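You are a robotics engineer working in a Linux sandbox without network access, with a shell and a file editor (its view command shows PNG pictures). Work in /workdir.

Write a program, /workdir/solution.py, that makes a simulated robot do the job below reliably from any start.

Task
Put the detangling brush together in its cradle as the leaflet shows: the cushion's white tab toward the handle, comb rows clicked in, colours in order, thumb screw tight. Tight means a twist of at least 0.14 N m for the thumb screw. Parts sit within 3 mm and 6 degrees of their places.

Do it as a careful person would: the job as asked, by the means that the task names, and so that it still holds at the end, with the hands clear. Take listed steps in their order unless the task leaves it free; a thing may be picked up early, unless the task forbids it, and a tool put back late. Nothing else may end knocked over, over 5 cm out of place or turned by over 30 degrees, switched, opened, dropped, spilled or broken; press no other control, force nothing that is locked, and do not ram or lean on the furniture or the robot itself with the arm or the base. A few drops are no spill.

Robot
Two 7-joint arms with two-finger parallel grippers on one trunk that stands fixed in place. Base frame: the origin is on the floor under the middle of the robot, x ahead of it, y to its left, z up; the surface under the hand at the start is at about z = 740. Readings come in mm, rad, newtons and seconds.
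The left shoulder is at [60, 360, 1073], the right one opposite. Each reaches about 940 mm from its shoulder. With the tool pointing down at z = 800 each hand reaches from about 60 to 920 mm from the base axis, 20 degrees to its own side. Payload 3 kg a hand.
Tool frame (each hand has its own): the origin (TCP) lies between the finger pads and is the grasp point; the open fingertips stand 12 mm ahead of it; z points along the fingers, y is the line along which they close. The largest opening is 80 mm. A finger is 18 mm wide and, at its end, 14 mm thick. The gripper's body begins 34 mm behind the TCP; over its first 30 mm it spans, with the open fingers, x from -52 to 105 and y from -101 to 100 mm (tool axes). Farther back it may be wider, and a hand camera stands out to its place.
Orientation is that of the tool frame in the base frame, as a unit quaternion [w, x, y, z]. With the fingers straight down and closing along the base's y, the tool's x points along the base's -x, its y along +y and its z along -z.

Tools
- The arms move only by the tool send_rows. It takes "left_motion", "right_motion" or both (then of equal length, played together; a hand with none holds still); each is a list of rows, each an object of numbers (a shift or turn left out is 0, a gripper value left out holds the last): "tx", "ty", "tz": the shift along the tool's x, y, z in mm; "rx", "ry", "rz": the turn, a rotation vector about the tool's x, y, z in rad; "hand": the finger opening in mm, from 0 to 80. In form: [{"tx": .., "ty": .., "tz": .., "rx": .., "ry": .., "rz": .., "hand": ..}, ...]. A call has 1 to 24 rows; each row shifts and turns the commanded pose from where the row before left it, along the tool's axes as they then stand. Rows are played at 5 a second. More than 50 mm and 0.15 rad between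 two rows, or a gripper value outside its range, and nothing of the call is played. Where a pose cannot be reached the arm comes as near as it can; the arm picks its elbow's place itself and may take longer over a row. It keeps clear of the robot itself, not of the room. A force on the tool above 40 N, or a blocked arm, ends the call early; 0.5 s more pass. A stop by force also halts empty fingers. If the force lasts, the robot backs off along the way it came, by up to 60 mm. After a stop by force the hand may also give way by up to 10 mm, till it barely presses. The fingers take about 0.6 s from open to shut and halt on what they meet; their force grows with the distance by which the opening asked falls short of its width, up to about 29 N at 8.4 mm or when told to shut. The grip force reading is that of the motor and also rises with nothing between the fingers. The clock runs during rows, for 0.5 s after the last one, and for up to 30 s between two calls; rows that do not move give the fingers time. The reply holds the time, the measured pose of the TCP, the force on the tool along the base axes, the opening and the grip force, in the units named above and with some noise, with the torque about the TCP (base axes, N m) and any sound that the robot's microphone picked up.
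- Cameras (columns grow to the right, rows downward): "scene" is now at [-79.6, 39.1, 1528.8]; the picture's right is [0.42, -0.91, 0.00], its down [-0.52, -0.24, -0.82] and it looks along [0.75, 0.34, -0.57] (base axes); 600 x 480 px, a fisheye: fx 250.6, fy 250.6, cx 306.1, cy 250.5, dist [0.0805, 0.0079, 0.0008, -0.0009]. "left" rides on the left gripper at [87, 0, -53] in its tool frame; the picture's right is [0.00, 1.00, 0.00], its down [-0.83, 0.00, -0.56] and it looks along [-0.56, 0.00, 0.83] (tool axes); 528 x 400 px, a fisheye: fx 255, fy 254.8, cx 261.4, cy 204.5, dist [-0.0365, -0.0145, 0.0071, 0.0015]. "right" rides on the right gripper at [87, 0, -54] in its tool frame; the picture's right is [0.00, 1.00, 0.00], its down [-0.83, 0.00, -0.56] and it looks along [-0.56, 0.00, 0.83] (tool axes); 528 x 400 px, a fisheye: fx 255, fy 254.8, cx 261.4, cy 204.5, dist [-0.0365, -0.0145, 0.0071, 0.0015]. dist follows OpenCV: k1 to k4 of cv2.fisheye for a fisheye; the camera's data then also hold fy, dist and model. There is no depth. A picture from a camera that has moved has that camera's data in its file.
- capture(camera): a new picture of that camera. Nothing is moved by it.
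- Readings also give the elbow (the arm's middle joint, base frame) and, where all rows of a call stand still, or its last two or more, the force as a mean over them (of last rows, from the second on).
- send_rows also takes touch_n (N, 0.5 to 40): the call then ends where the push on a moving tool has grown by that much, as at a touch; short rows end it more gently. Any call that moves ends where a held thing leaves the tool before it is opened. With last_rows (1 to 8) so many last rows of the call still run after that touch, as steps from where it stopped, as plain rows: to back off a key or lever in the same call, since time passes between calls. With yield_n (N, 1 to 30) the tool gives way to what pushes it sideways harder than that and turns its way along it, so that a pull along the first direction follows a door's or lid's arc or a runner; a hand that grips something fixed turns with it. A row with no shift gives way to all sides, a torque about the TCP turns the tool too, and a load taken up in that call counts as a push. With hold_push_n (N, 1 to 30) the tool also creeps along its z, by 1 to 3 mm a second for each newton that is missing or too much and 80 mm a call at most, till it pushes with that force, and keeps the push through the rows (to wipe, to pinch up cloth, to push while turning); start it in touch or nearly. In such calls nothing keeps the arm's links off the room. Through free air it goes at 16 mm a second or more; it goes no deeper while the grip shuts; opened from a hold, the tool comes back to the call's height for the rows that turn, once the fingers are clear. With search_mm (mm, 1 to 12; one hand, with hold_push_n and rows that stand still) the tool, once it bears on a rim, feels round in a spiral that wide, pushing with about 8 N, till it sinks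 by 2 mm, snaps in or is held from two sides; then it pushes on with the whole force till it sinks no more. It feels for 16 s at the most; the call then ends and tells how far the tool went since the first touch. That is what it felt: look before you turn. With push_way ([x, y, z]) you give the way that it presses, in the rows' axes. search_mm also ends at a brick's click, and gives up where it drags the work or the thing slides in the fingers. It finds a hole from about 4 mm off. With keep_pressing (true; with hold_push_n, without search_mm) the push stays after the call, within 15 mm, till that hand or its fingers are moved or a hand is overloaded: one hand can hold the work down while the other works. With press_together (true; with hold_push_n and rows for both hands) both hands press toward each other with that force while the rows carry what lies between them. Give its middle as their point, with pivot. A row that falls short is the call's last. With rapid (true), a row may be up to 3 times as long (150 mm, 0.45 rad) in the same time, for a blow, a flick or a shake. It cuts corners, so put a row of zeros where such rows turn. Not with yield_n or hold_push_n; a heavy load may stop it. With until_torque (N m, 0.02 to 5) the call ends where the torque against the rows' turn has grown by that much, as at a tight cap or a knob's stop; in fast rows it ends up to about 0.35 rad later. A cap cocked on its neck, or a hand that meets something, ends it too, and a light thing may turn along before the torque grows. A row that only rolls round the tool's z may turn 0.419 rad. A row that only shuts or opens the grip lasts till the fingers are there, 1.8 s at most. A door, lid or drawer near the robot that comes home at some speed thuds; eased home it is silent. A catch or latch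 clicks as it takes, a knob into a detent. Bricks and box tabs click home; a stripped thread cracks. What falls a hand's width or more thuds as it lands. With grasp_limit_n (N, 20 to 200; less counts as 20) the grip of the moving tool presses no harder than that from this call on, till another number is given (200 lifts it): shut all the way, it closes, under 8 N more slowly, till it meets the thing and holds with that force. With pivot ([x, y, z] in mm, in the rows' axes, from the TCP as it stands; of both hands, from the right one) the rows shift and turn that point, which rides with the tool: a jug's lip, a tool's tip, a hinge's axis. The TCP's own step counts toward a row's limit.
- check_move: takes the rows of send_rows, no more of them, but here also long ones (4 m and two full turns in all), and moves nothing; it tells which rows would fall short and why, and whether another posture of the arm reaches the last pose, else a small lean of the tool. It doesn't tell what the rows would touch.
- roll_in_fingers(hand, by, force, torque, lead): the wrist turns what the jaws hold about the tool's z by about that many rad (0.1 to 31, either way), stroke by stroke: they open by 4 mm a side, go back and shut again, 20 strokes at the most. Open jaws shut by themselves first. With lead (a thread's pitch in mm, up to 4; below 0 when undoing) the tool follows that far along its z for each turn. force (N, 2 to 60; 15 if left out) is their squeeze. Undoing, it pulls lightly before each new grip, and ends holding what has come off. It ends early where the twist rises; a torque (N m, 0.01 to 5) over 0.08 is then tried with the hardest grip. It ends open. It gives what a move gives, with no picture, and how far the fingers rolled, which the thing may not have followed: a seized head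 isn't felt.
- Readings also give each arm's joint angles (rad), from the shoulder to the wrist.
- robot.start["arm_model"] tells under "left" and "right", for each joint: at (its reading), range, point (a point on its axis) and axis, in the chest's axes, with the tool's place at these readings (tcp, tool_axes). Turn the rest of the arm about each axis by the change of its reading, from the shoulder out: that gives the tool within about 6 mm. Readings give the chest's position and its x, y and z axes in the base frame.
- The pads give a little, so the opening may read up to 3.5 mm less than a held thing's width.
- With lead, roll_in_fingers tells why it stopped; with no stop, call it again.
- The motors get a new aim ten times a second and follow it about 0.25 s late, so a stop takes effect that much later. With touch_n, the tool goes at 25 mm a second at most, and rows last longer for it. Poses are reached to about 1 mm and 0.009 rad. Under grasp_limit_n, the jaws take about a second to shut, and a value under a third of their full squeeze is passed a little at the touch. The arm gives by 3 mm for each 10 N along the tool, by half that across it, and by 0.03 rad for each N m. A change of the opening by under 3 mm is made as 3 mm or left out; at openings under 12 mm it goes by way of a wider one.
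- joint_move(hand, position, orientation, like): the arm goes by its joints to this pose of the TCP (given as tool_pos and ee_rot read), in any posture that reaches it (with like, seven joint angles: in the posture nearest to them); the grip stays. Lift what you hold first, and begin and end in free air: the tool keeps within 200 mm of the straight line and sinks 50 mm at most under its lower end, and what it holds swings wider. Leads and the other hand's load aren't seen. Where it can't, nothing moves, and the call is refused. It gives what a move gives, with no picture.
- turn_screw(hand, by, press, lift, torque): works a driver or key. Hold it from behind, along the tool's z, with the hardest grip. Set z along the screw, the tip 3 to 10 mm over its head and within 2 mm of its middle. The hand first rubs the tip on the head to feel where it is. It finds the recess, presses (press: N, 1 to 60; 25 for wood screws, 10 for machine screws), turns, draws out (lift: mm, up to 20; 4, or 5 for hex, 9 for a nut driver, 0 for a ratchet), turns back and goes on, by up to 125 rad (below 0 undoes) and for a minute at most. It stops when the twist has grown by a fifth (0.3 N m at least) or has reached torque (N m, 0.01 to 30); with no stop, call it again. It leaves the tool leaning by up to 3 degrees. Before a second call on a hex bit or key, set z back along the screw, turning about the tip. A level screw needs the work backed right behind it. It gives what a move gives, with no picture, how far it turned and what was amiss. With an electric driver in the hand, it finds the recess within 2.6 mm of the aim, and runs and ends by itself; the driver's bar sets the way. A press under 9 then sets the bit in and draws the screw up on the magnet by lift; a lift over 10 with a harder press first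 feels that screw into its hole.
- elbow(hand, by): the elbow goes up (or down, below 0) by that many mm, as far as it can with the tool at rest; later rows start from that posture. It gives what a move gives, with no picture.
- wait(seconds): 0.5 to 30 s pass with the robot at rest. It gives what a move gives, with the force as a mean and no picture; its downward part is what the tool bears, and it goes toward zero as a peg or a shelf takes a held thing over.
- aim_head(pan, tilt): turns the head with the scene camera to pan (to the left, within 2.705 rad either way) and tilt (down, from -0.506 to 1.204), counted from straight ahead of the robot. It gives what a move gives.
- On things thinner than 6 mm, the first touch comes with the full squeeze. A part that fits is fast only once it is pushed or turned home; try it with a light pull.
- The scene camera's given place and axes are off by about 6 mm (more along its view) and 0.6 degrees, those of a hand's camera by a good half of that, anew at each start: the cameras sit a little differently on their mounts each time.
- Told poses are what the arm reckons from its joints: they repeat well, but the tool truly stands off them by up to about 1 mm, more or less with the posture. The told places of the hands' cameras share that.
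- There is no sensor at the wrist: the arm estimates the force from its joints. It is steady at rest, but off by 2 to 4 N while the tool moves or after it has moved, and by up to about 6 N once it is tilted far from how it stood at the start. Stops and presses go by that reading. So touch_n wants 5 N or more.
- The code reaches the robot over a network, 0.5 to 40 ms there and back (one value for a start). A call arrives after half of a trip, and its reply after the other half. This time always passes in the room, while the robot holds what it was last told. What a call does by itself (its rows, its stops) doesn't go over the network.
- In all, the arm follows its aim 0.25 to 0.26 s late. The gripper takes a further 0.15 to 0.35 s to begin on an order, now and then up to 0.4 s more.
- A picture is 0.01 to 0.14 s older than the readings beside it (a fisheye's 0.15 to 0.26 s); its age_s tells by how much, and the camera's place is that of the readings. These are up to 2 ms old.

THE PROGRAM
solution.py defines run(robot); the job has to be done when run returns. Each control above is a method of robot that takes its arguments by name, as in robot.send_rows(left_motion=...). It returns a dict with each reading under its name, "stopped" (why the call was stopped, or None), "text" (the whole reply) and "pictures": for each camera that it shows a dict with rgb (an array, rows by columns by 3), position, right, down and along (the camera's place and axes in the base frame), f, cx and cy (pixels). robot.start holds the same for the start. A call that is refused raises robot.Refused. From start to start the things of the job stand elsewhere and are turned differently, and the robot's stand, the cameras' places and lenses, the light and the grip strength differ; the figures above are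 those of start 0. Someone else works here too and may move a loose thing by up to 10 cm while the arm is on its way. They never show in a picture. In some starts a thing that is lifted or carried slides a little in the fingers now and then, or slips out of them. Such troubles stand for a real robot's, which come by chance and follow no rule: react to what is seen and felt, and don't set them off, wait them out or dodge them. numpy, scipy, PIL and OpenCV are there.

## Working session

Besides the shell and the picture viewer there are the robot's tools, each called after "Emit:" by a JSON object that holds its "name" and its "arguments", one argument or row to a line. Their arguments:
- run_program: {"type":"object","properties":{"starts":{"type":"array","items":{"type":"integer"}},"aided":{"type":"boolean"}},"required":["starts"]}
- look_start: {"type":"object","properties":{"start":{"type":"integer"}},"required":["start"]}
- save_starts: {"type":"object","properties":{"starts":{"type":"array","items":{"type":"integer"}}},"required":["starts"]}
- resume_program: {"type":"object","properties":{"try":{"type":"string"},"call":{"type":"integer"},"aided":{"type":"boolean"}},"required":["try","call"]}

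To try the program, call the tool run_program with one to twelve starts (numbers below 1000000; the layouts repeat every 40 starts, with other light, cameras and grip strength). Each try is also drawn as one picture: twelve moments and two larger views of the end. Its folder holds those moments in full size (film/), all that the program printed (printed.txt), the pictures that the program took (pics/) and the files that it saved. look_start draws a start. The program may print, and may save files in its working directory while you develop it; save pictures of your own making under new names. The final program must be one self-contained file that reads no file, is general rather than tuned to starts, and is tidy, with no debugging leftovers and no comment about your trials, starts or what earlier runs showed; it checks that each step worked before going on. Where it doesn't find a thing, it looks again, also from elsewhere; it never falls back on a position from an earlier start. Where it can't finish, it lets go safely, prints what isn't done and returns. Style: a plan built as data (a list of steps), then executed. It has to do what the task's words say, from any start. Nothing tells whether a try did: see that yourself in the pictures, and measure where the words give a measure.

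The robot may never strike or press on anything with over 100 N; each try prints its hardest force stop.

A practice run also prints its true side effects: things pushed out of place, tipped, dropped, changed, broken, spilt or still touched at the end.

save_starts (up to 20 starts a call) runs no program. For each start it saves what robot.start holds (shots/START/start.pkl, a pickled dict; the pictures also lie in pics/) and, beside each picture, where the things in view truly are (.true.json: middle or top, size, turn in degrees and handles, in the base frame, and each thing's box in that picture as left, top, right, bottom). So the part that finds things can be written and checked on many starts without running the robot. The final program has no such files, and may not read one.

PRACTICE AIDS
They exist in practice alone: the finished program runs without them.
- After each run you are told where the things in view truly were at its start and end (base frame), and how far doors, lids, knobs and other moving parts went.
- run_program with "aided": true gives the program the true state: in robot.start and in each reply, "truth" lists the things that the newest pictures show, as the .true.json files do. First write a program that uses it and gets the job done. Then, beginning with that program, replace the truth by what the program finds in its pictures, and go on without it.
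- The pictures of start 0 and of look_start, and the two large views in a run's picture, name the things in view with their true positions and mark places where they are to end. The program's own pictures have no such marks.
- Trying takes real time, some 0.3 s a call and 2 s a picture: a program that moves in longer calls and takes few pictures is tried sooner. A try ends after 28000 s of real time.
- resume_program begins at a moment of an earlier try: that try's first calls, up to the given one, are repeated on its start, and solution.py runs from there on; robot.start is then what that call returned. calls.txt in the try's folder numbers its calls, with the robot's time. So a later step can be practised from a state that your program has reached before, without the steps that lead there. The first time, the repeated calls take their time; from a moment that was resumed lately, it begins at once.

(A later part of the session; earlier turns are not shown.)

```bash
cd /workdir; cat dev/build.sh; wc -l dev/src/*
```

```text
#!/bin/bash
# usage: build.sh [extra files appended]
cd /workdir; cat dev/src/*.py "$@" > solution.py
   89 dev/src/a_head.py
  200 dev/src/b_shapes.py
  120 dev/src/c_parts.py
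  319 dev/src/d_vision.py
  130 dev/src/e_arm.py
  287 dev/src/f_bench.py
  217 dev/src/g_plan.py
  422 dev/src/h_job.py
 1784 total
```

```bash
cd /workdir; cat dev/src/h_job*
```

```text
# ---------------------------------------------------------------- the work

TOUCH = 6.0                 # N: the push at which a careful descent ends
HOVER = 30.0                # height over a grasp from which the last look is taken
TRAVEL_GAP = 15.0           # height kept over all things on the way
STROKE = 80.0               # degrees that the screw is turned in one stroke
RUN_IN, TIGHT = 0.18, 0.22  # N m: the twists at which the screw is taken as seated, and then as tight
LAST_TURN = 24.0            # degrees that the hand then turns on with its hardest grip, under which the pads slip


def raised(tool, level):
    return shifted(tool, UP * max(0.0, level - tool[2, 3]))


class Job:
    """The two arms at the bench; one works at a time and the other waits aside."""

    def __init__(self, robot):
        self.robot, self.bench = robot, Bench()
        readings = dict(robot.start)
        self.arms = [Arm(robot, name, readings) for name in ('right', 'left')]
        self.held = None        # the move whose part is in the hand; its grasp is kept up to date

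    # ---- getting about

    def park(self, arm):
        aside = upright([350, 450 * arm.side, self.bench.table + 310], 0)
        if not near(arm.tool, aside, 20, 10):
            arm.go(raised(arm.aim, self.bench.table + 160))
            arm.go(aside)
            arm.unwind(aside)

    def use(self, arm):
        self.arm = arm
        for other in self.arms:
            if other is not arm:
                self.park(other)

    def travel(self, goal, opening=None):
        """Rise, cross over all that is on the table, and come down to a pose."""
        arm = self.arm
        points = [GRIPPER_POINTS, finger_points(arm.opening), finger_points(opening or arm.opening)]
        if self.held:
            points.append(apply(inverse(self.held.grasp), self.held.part.shape.skin[0]))
        points, relief = np.vstack(points), Relief(self.bench, self.bench.things(), TALL_CLUTTER)
        level = TRAVEL_GAP + max(tool[2, 3] - relief.clearance(apply(tool, points), 10)
                                 for tool in arm.path(arm.aim, goal, 10))
        if level > arm.aim[2, 3]:
            arm.go(raised(arm.aim, level), step=15)
        arm.go(raised(goal, level), opening=opening)
        if level > goal[2, 3]:
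            arm.go(goal, step=5, touch_n=TOUCH + 2)
        if not near(arm.tool, goal, 2, 1.5):
            arm.go(goal, step=2, rest=2, touch_n=TOUCH + 2)
        if not near(arm.tool, goal, 4, 3):
            raise Stopped('the hand fell short of its pose')

    def descend(self, goal, slow=6.0):
        """Go down to a pose, the last mm slowly; returns the height left if a touch ends the way."""
        if self.arm.aim[2, 3] > goal[2, 3] + slow + 2:
            self.arm.go(shifted(goal, UP * slow), step=3, touch_n=TOUCH)
        return self.arm.tool[2, 3] - goal[2, 3] if self.arm.move(goal, step=1, touch_n=TOUCH)['stopped'] else 0.0

    # ---- looking

    def look(self):
        self.arm.send(REST * 2)
        return self.arm.look()

    def viewpoint(self, place, distance, twist):
        """A tool pose that far from a place and pointing at it, leaning as little as the reach allows."""
        way = heading(place - self.arm.shoulder)
        for lean in range(0, 50, 10):
            rotation = turn('z', way) @ turn('y', -lean) @ turn('z', -twist * self.arm.side) @ DOWN
            tool = pose(place - distance * rotation[:, 2], rotation)
            if self.arm.reaches(tool):
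                break
        return self.within_reach(tool)

    def within_reach(self, tool):
        inward = unit((self.arm.shoulder - tool[:3, 3]) * (1, 1, 0))
        return next(pulled for pulled in (shifted(tool, inward * by) for by in range(0, 600, 5))
                    if self.arm.reaches(pulled, 10))

    def look_near(self, place, distance, twist):
        """A view of a place by the nearer arm, from high enough to clear all things."""
        self.use(min(self.arms, key=lambda arm: np.linalg.norm((place - arm.shoulder)[:2]) + 30 * arm.side))
        tool = self.viewpoint(place, distance, twist)
        room = Relief(self.bench, self.bench.things(), TALL_CLUTTER).room(tool, 80, 10)
        self.travel(shifted(tool, UP * max(0.0, TRAVEL_GAP - room)), 80)
        return self.look()

    def overview(self, centre, height=275.0):
        """Views of the table's near and far part on this arm's side."""
        views = []
        for ahead in (-90, 70):
            place = [centre[0] + ahead, centre[1] + 20 + 130 * self.arm.side, self.bench.table + height]
            self.arm.go(raised(self.arm.aim, place[2]))
            self.arm.go(self.within_reach(upright(place, 0, 12)), opening=80)
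            views.append(self.look())
        return views

    def circle_brush(self):
        """Close views of the brush from all round, which tell how the camera sits on its mount."""
        place = self.bench.back.pose[:3, 3] + UP * 75
        views = []
        for twist, tilt in ((-85, 0), (0, 0), (60, 22), (60, -18), (100, 0), (165, 0)):
            yaw = heading(place - self.arm.shoulder) - twist * self.arm.side
            self.arm.go(self.within_reach(upright(place, yaw, tilt)))
            views.append(self.look())
        return views

    def calibrate(self, views):
        """Fit the brush's pose and a camera's mount to its views; returns how well they then agree."""
        back = Thing(BACK, self.bench.back.pose, [8, 8, 0.01, 0.003, 0.003, 0.05])
        fit(back, views, reaches=(16, 12, 8, 5, 3, 2, 1.5, 1.5), mount_slack=[4, 4, 4, 0.008, 0.008, 0.008])
        self.bench.back.pose = back.pose
        return np.mean([back.support(view) for view in views])

    def feel_height(self):
        """Touch the floor of the pocket with the shut fingers, which gives the table's height."""
        bench, arm = self.bench, self.arm
        floor = upright(apply(bench.back.pose, UP * (POCKET_FLOOR + 12)), heading(bench.back.pose[:3, 0]) + 180)
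        arm.go(shifted(floor, UP * 30), opening=0, rest=3)
        height = self.descend(shifted(floor, UP * -12), 22) - 12
        arm.go(shifted(floor, UP * 50))
        if abs(height) > 10:
            raise Stopped('the pocket was not felt where it was seen')
        bench.table = bench.back.pose[2, 3] + height
        bench.back.pose = shifted(bench.back.pose, UP * height)

    def survey(self):
        """Find the brush, calibrate both cameras on it, and find all else."""
        bench, right, left = self.bench, *self.arms
        ahead = np.array([600.0, 0.0, bench.table])
        if not bench.find(bench.back, [arm.look() for arm in self.arms], ahead, (350, 500)):
            views = [view for arm in self.arms for view in (self.use(arm) or self.overview(ahead))]
            if not bench.find(bench.back, views, ahead, (350, 500)):
                raise Stopped('the brush was not seen')
        wide, close = [], {}
        for arm in (left, right):
            self.use(arm)
            wide += self.overview(bench.back.middle)
            close[arm] = self.circle_brush()
        if self.calibrate(close[right]) > 0.25:
            self.feel_height()
        if min(self.calibrate(close[arm]) for arm in (left, right)) < 0.4:
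            raise Stopped('the close views of the brush do not agree')
        bench.take_stock(wide)

    def seek(self, part):
        """Look for a part round the place where it last was, then all over the table; True if it is found."""
        bench = self.bench
        views = []
        for twist in (0, 75, -60) if part.place is not None else ():
            views.append(self.look_near(part.place, 130, twist))
            bench.observe(views[-1])
            if bench.find(part, views, part.place, (170, 170)):
                return True
        for height, arm in product((275.0, 200.0), self.arms):
            self.use(arm)
            if bench.find(part, self.overview(bench.back.middle, height)):
                return True
        return False

    def inspect(self, part):
        """Look at a part from close by, from two sides."""
        for twist in (0, 75):
            if part.pose is not None:
                self.bench.observe(self.look_near(part.middle, 70, twist), part)
        if part.pose is not None:
            self.bench.confirm(part)

    # ---- handling

    def approach(self, move):
        """Hover over a part and look again; returns its pose, or None if it no longer lies as planned."""
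        part, planned = move.part, move.origin @ move.grasp
        self.use(move.arm)
        self.travel(shifted(planned, UP * HOVER), 0 if move.purpose == 'drag' else move.width + 2 * move.margin)
        self.bench.observe(self.look(), part)
        if part.pose is None:
            return None
        where = nearest_twin(part.kind, part.pose, move.origin)
        if not (near(where @ move.grasp, planned, 3, 6)
                and Planner(self.bench, self.arms, part).has_room(where, move, move.margin - 1)):
            return None
        part.sure, part.views = False, []
        self.arm.go(shifted(where @ move.grasp, UP * (HOVER - 4)))
        return where

    def pick(self, move, where):
        """Close the fingers on a part that lies at this pose."""
        part = move.part
        part.failed.append(move.grasp)
        if self.descend(where @ move.grasp) > 1.5:
            raise Stopped(f'the fingers met something at the {part.name}')
        self.arm.grip(0)
        if not max(move.width - 5, 1.5) < self.arm.opening < move.width + 2.5:
            self.arm.grip(move.width + 2 * move.margin)
            raise Stopped(f'the fingers did not close on the {part.name} as expected')
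        part.failed.pop()
        self.held = move._replace(grasp=inverse(where) @ self.arm.tool)
        part.forget()

    def drag(self, move, where):
        """Press lightly on a part that lies at this pose and draw it over the table."""
        arm, shift = self.arm, move.goal[:3, 3] - move.origin[:3, 3]
        if not 1 < self.descend(shifted(where @ move.grasp, UP * -4), 10) < 8:
            raise Stopped(f'the {move.part.name} was not felt where it was seen')
        arm.go(shifted(arm.aim, shift), step=4, hold_push_n=8, push_way=arm.downward)
        move.part.pose = shifted(where, shift)
        arm.go(shifted(arm.aim, UP * HOVER), step=10)

    def carry_out(self, move):
        where = self.approach(move)
        if where is None:
            return
        if move.purpose == 'drag':
            self.drag(move, where)
        elif move.purpose == 'fit':
            self.pick(move, where)
            self.insert()
        else:
            self.pick(move, where)
            self.put_down(move.goal)

    def let_go(self, where, rise=HOVER):
        """Open the hand on a part that stands at this pose, and rise from it."""
        move, self.held = self.held, None
        move.part.pose = where
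        self.arm.grip(move.width + 8)
        self.arm.go(shifted(self.arm.aim, UP * rise), step=10)

    def put_down(self, goal):
        """Lay the held part on the table; one that is to stand is lowered till it touches."""
        part, tool = self.held.part, goal @ self.held.grasp
        self.travel(shifted(tool, UP * 14))
        self.descend(shifted(tool, UP * (-1.0 if self.held.purpose == 'tip' else 0.6)), 12)
        self.let_go(laid_flat(part.kind, goal, self.bench.table))
        part.sure = nearest_rest(part.kind, goal).degrees < 12

    def sight_seat(self):
        """Fit the held part and its seat to one picture; returns the part's pose at home."""
        bench, part, view = self.bench, self.held.part, self.look()
        taken, others = view.tool @ inverse(self.held.grasp), bench.things()
        fits = [fit(Thing(part.kind.gripped or part.shape, shifted(taken, UP * -slide), IN_FINGERS, view.tool[:3, :3]),
                    [view], others, (8, 5, 3, 2, 1.5)) for slide in (0, 3.5, 7)]
        support, held = ranked((seen.support(view, others) - 0.03 * gap(seen.pose, taken)[0], seen) for seen in fits)[0]
        if support < 0.25:
            raise Stopped(f'the {part.name} is not seen in the fingers')
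        self.held = self.held._replace(grasp=inverse(held.pose) @ view.tool)
        if gap(held.pose, taken)[0] > 3.3:
            raise Stopped(f'the {part.name} has slid in the fingers')
        bench.refit_brush(view, held)
        return nearest_twin(part.kind, bench.home(part), self.held.goal)

    def push_home(self, tool):
        """Lower the held part into its seat and press it, feeling round for the seat if it bears on the rim."""
        arm, part, clicks = self.arm, self.held.part, self.arm.clicks
        on_rim = self.descend(shifted(tool, UP * -2), 20) - 2 > part.kind.entry / 2
        plain, firm = ({'hold_push_n': force} for force in (part.kind.push, min(2 * part.kind.push, 30)))
        for push in [plain] * (not on_rim) + [{**plain, 'search_mm': 3}, firm]:
            arm.send(REST * 6, push_way=arm.downward, **push)
            if arm.clicks > clicks if part.kind.clicks else arm.tool[2, 3] < tool[2, 3] + 2:
                return
        raise Stopped(f'the {part.name} did not ' + ('click in' if part.kind.clicks else 'go home'))

    def insert(self):
        """Bring the held part over its seat, aim it by two looks, push it home and see that it sits."""
        arm, part = self.arm, self.held.part
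        self.travel(shifted(self.held.goal @ self.held.grasp, UP * 42))
        tool = self.sight_seat() @ self.held.grasp
        arm.go(shifted(tool, UP * 42))
        arm.go(shifted(tool, UP * (part.kind.entry + 6)), step=3, touch_n=TOUCH)
        home = self.sight_seat()
        tool = home @ self.held.grasp
        arm.go(shifted(tool, UP * (part.kind.entry + 4)))
        self.push_home(tool)
        self.let_go(home, 40)
        for view in (self.look, lambda: self.look_near(part.middle, 70, 75)):
            if self.bench.sits(part, view()):
                part.fitted = True
                return
        part.fitted = part.kind.clicks      # what has clicked in would pull its seat out with it
        raise Stopped(f'the {part.name} is not seen in its place')

    def fit_part(self, name):
        """Move a part, and whatever is in its way, till it sits in its place."""
        part = self.bench.parts[name]
        for _ in range(14):
            if part.fitted:
                return
            for other in self.bench.loose():
                if other.pose is None and (other is part or not other.missing):
                    other.missing = not self.seek(other)
            if part.missing:
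                raise Stopped(f'the {name} was not seen')
            if not part.sure:
                self.inspect(part)
                continue
            if self.bench.caught(part):
                part.pose, part.fitted = self.bench.home(part), True
                return
            move = next_move(self.bench, self.arms, part)
            if move is None:
                part.sure = False
                raise Stopped(f'there is no room to take the {name}')
            if not move.part.sure:
                self.inspect(move.part)
            else:
                self.carry_out(move)
        if not part.fitted:
            raise Stopped(f'the {name} did not get to its place')

    def screw_gap(self, screw):
        """How far a picture shows the screw's knob over the frame."""
        view, others = self.look(), self.bench.things(screw)
        screw.slack = np.array([1, 1, 4, 1e-3, 1e-3, 1e-3])
        if fit(screw, [view], others, (8, 5, 3, 2, 1.5)).support(view, others) < 0.3:
            raise Stopped(f'the {screw.name} is not seen in its hole')
        return screw.pose[2, 3] - self.bench.home(screw)[2, 3] + THREAD_LENGTH

    def tighten(self, name):
        """Turn the screw in by short strokes, which keep the fingers clear of the comb rows."""
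        screw, yaw = self.bench.parts[name], heading(self.bench.back.pose[:3, 0]) + 180 + STROKE / 2
        seated = upright(self.bench.home(screw)[:3, 3] + UP * (16 - THREAD_LENGTH), yaw)
        self.use(next(arm for arm in self.arms if arm.reaches(seated)))
        self.travel(shifted(seated, UP * 30), 33)
        left = min(self.screw_gap(screw), THREAD_LENGTH)
        self.arm.go(shifted(seated, UP * left), step=2, touch_n=TOUCH)
        twists = [RUN_IN, TIGHT]
        while twists and left > -THREAD_LENGTH:
            self.arm.go(shifted(seated, UP * max(left, 0.0)), opening=33)
            reply = self.arm.call('roll_in_fingers', hand=self.arm.name, by=float(np.radians(STROKE)), force=15,
                                  torque=twists[0], lead=THREAD_PITCH)
            if 'twist at the wrist rose' in reply['text']:
                twists.pop(0)
            left -= THREAD_PITCH * STROKE / 360
        self.arm.go(shifted(seated, UP * max(left, 0.0)), opening=33)
        self.arm.grip(0)
        self.arm.go(self.arm.aim @ pose(rotation=turn('z', LAST_TURN)), rest=2)
        self.arm.grip(33)
        screw.pose[2, 3] = self.bench.home(screw)[2, 3] - THREAD_LENGTH + max(left, 0.0)
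        self.arm.go(shifted(self.arm.aim, UP * 20), step=10)
        self.arm.go(shifted(seated, UP * 30))
        if self.screw_gap(screw) > 2.5 or twists:
            raise Stopped(f'the {name} is not down and tight')

    def check(self):
        """See from up to three sides that the comb rows and the frame are still in their places."""
        unseen = [part for part in self.bench.parts.values() if part.kind.seat == 'cushion']
        for twist in (0, 75, -60):
            view = self.look_near(self.bench.back.pose[:3, 3], 120, twist)
            unseen = [part for part in unseen if not self.bench.sits(part, view)]
            if not unseen:
                return
        raise Stopped('not seen in place: ' + ', '.join(part.name for part in unseen))

    def withdraw(self):
        for arm in self.arms:
            self.park(arm)

    # ---- troubles

    def lay_back(self):
        """Rise clear and lay what the hand still holds on a free place, as it lay when it was taken."""
        self.arm.move(shifted(self.arm.aim, UP * 25), step=10)
        move = self.held
        if move and self.arm.opening > max(move.width - 6, 1.5):
            planner = Planner(self.bench, self.arms, move.part)
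            goals = [goal for level in (True, False) for goal in planner.free_poses(move.origin, STAGE, level)]
            self.put_down((planner.placing([move], goals) or move._replace(goal=move.origin)).goal)

    def give_up_part(self):
        """Open a hand that has lost its part or can't lay it down; the part will be sought from there."""
        if self.held:
            self.held.part.place, self.held = np.append(self.arm.tool[:2, 3], self.bench.table), None
            self.arm.grip(min(self.arm.opening + 8, 80))

    def attempt(self, words, action, *arguments):
        """Carry out a step and tell whether it worked; if not, say why."""
        try:
            action(self, *arguments)
        except Exception as trouble:
            print(f'{words}: {trouble}')
            return False
        return True


PLAN = [
    ('find the parts', Job.survey),
    ('put the cushion in, tab toward the handle', Job.fit_part, 'cushion'),
    *[(f'click the {colour} comb row in', Job.fit_part, f'{colour} row') for colour in ROW_COLOURS],
    ('lay the frame on', Job.fit_part, 'frame'),
    ('set the thumb screw in its hole', Job.fit_part, 'thumb screw'),
    ('tighten the thumb screw', Job.tighten, 'thumb screw'),
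    ('look the brush over', Job.check),
    ('take the hands away', Job.withdraw),
]
RECOVERY = [
    ('lay the held part down', Job.lay_back),
    ('let go', Job.give_up_part),
    ('take the hands away', Job.withdraw),
]
ATTEMPTS = 8


def run(robot):
    job = Job(robot)
    for number, step in enumerate(PLAN):
        for _ in range(ATTEMPTS):
            if job.attempt(*step):
                break
            for remedy in RECOVERY:
                job.attempt(*remedy)
        else:
            print('Not done: ' + '; '.join(words for words, *_ in PLAN[number:]))
            return
    print('The brush is together and its screw is tight.')
```

```bash
cd /workdir; cat dev/src/a_head* dev/src/e_arm*
```

```text
"""Assemble the detangling brush in its cradle with two arms and their hand cameras.

Block models of the kit are fitted to the cameras' pictures. For each part a planner picks the next move (put it
into its seat, tip it upright, or make room for it), and the part is looked at again before every move.
PLAN, at the end of the file, lists the steps of the job.

Lengths are in mm and angles in rad unless a name says degrees. A pose is a 4x4 matrix.
"""
from collections import namedtuple
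from functools import cached_property, lru_cache
from itertools import islice, product

import cv2
import numpy as np
from scipy import ndimage
from scipy.spatial.transform import Rotation

# ---------------------------------------------------------------- poses

LEVEL = np.eye(3)
AHEAD, LEFT, UP = LEVEL


def turn(axis, degrees):
    """Rotation matrix about a named axis."""
    return Rotation.from_euler(axis, degrees, degrees=True).as_matrix()


def pose(position=(0, 0, 0), rotation=None):
    matrix = np.eye(4)
    matrix[:3, 3] = position
    if rotation is not None:
        matrix[:3, :3] = rotation
    return matrix


def inverse(matrix):
    return pose(-matrix[:3, :3].T @ matrix[:3, 3], matrix[:3, :3].T)


def apply(matrix, points):
    return np.asarray(points, float) @ matrix[:3, :3].T + matrix[:3, 3]


def small_pose(step):
    """Pose from three shifts and a rotation vector."""
    return pose(step[:3], Rotation.from_rotvec(step[3:6]).as_matrix())


def pose_step(matrix):
    return np.concatenate([matrix[:3, 3], Rotation.from_matrix(matrix[:3, :3]).as_rotvec()])


def shifted(matrix, shift):
    return pose(matrix[:3, 3] + shift, matrix[:3, :3])


def nudged(matrix, step, axes):
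    """The pose shifted, and turned about its own origin, along these axes."""
    return pose(matrix[:3, 3] + axes @ step[:3], Rotation.from_rotvec(axes @ step[3:6]).as_matrix() @ matrix[:3, :3])


def gap(a, b):
    """Distance and angle in degrees between two poses."""
    angle = Rotation.from_matrix(a[:3, :3].T @ b[:3, :3]).magnitude()
    return float(np.linalg.norm(a[:3, 3] - b[:3, 3])), float(np.degrees(angle))


def near(a, b, distance, degrees):
    return bool((np.array(gap(a, b)) < (distance, degrees)).all())


def lattice(xs, ys, z):
    """A level grid of points."""
    return np.stack(np.meshgrid(xs, ys, [z], indexing='ij'), -1)[:, :, 0].astype(float)


def unit(vectors):
    return vectors / np.maximum(np.linalg.norm(vectors, axis=-1, keepdims=True), 1e-9)


def heading(vector):
    """Direction of a vector in the table's plane, in degrees."""
    return float(np.degrees(np.arctan2(vector[1], vector[0])))


def wrap(degrees):
    return (degrees + 180.0) % 360.0 - 180.0


# ---------------------------------------------------------------- arms

DOWN = np.diag([-1.0, 1.0, -1.0])       # fingers straight down, camera toward the robot
ROW_SHIFT, ROW_TURN, ROWS_PER_CALL = 45.0, 0.14, 24
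ROW_KEYS = 'tx', 'ty', 'tz', 'rx', 'ry', 'rz'
REST = [{'tx': 0.0}]


def upright(position, yaw, tilt=0.0):
    """Tool pose with the fingers down; `tilt` leans it about its y so that the camera rises."""
    return pose(position, turn('z', yaw) @ DOWN @ turn('y', tilt))


def yaw_and_lean(rotation):
    """A tool orientation as a yaw in degrees followed by a lean (rotation vector, base axes)."""
    axis = np.cross(-UP, rotation[:, 2])
    lean = unit(axis) * np.arctan2(np.linalg.norm(axis), -rotation[2, 2])
    return heading(Rotation.from_rotvec(-lean).apply(-rotation[:, 0])), lean


class Stopped(Exception):
    """A step did not work out; the text says what was seen or felt."""


class Arm:
    """One arm with its gripper and camera."""

    def __init__(self, robot, name, readings):
        self.robot, self.name, self.readings = robot, name, readings
        self.side = 1 if name == 'left' else -1
        self.shoulder = np.array(robot.start['chest position']) + robot.start['arm_model'][name]['point'][0]
        self.mount = np.zeros(6)
        self.aim, self.doubt = self.tool, 1.0
        self.clicks = 0     # how many snaps have been heard

    @property
    def tool(self):
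        w, x, y, z = self.readings[self.name + '_ee_rot']
        return pose(self.readings[self.name + '_tool_pos'], Rotation.from_quat([x, y, z, w]).as_matrix())

    @property
    def opening(self):
        return self.readings[self.name + '_opening']

    @property
    def downward(self):
        """The way down, in the tool's axes."""
        return list(map(float, -self.aim[2, :3]))

    def call(self, control, **arguments):
        """A control after which the commanded pose is taken from the readings."""
        reply = getattr(self.robot, control)(**arguments)
        self.readings.update(reply)
        self.aim, self.doubt = self.tool, 1.0
        self.clicks += any(line.startswith('heard') and 'snap' in line for line in reply['text'].splitlines())
        return reply

    def send(self, rows, **options):
        """Play rows in as many calls as they need; the last reply is returned.

        The joints move in steps, so the tool stands a little off its commanded pose. That pose is
        therefore followed through the rows and drawn only gradually toward the readings.
        """
        for start in range(0, len(rows), ROWS_PER_CALL):
            batch, aim, doubt = rows[start:start + ROWS_PER_CALL], self.aim, self.doubt
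            for row in batch:
                aim = aim @ small_pose([row.get(key, 0.0) for key in ROW_KEYS])
            doubt += (gap(aim, self.aim)[0] / 300) ** 2
            reply = self.call('send_rows', **{self.name + '_motion': batch}, **options)
            if reply['stopped'] or 'hold_push_n' in options:
                break
            if not near(aim, self.tool, 2.5, 2.5):      # the arm may still be on its way
                self.call('send_rows', **{self.name + '_motion': REST * 3})
            if near(aim, self.tool, 2.5, 2.5):
                gain = doubt / (doubt + 1)
                self.aim, self.doubt = aim @ small_pose(gain * pose_step(inverse(aim) @ self.tool)), gain
        return reply

    def twist(self, tool):
        """The wrist's turn from the arm's plane in degrees, on the side on which the joint allows it."""
        offset = yaw_and_lean(tool[:3, :3])[0] - heading(tool[:3, 3] - self.shoulder)
        return wrap(offset + 45 * self.side) - 45 * self.side

    def reaches(self, tool, spare=6.0):
        """Whether a pose lies well within the arm's stretch and the wrist's turn."""
        flange = tool[:3, 3] - 207 * tool[:3, 2] - self.shoulder
        along = flange @ tool[:3, 2]
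        stretch = np.hypot(along, np.sqrt(max(flange @ flange - along ** 2, 0)) - 88)
        lean = np.degrees(np.linalg.norm(yaw_and_lean(tool[:3, :3])[1]))
        return stretch < 719 - spare and abs(self.twist(tool) + 45 * self.side) < 149 - lean

    def path(self, start, goal, step):
        """Poses along a straight line from `start` on, with the wrist turning the way its joint allows."""
        leans = [yaw_and_lean(end[:3, :3])[1] for end in (start, goal)]
        yaws = [self.twist(end) + heading(end[:3, 3] - self.shoulder) for end in (start, goal)]
        swing = np.hypot(np.radians(yaws[1] - yaws[0]), np.linalg.norm(leans[1] - leans[0]))
        count = int(max(1, np.ceil(gap(start, goal)[0] / step), np.ceil(1.1 * swing / ROW_TURN)))
        return [pose(start[:3, 3] + share * (goal[:3, 3] - start[:3, 3]),
                     Rotation.from_rotvec(leans[0] + share * (leans[1] - leans[0])).as_matrix()
                     @ turn('z', yaws[0] + share * (yaws[1] - yaws[0])) @ DOWN)
                for share in np.linspace(0, 1, count + 1)]

    def move(self, goal, opening=None, step=ROW_SHIFT, rest=0, **options):
        """Go to a tool pose on a straight line."""
        path = self.path(self.aim, goal, step)
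        rows = [dict(zip(ROW_KEYS, map(float, pose_step(inverse(last) @ here)))) for last, here in zip(path, path[1:])]
        if opening is not None:
            rows[0]['hand'] = float(opening)
        return self.send(rows + REST * rest, **options)

    def go(self, goal, **options):
        """A move that is to meet nothing."""
        stopped = self.move(goal, **options)['stopped']
        if stopped:
            raise Stopped(f'the {self.name} arm was stopped: {stopped}')

    def unwind(self, goal):
        """Go to a pose in free air by the joints, into the posture that is most like the one at the start."""
        x, y, z, w = map(float, Rotation.from_matrix(goal[:3, :3]).as_quat())
        self.call('joint_move', hand=self.name, position=goal[:3, 3].tolist(), orientation=[w, x, y, z],
                  like=list(map(float, self.robot.start[self.name + '_joint angles'])))

    def grip(self, opening, **options):
        return self.send([{'hand': float(opening)}] + REST * 2, **options)

    def look(self):
        picture = self.robot.capture(camera=self.name)['pictures'][self.name]
        return View(picture, self.tool, self.opening, self.mount)
```

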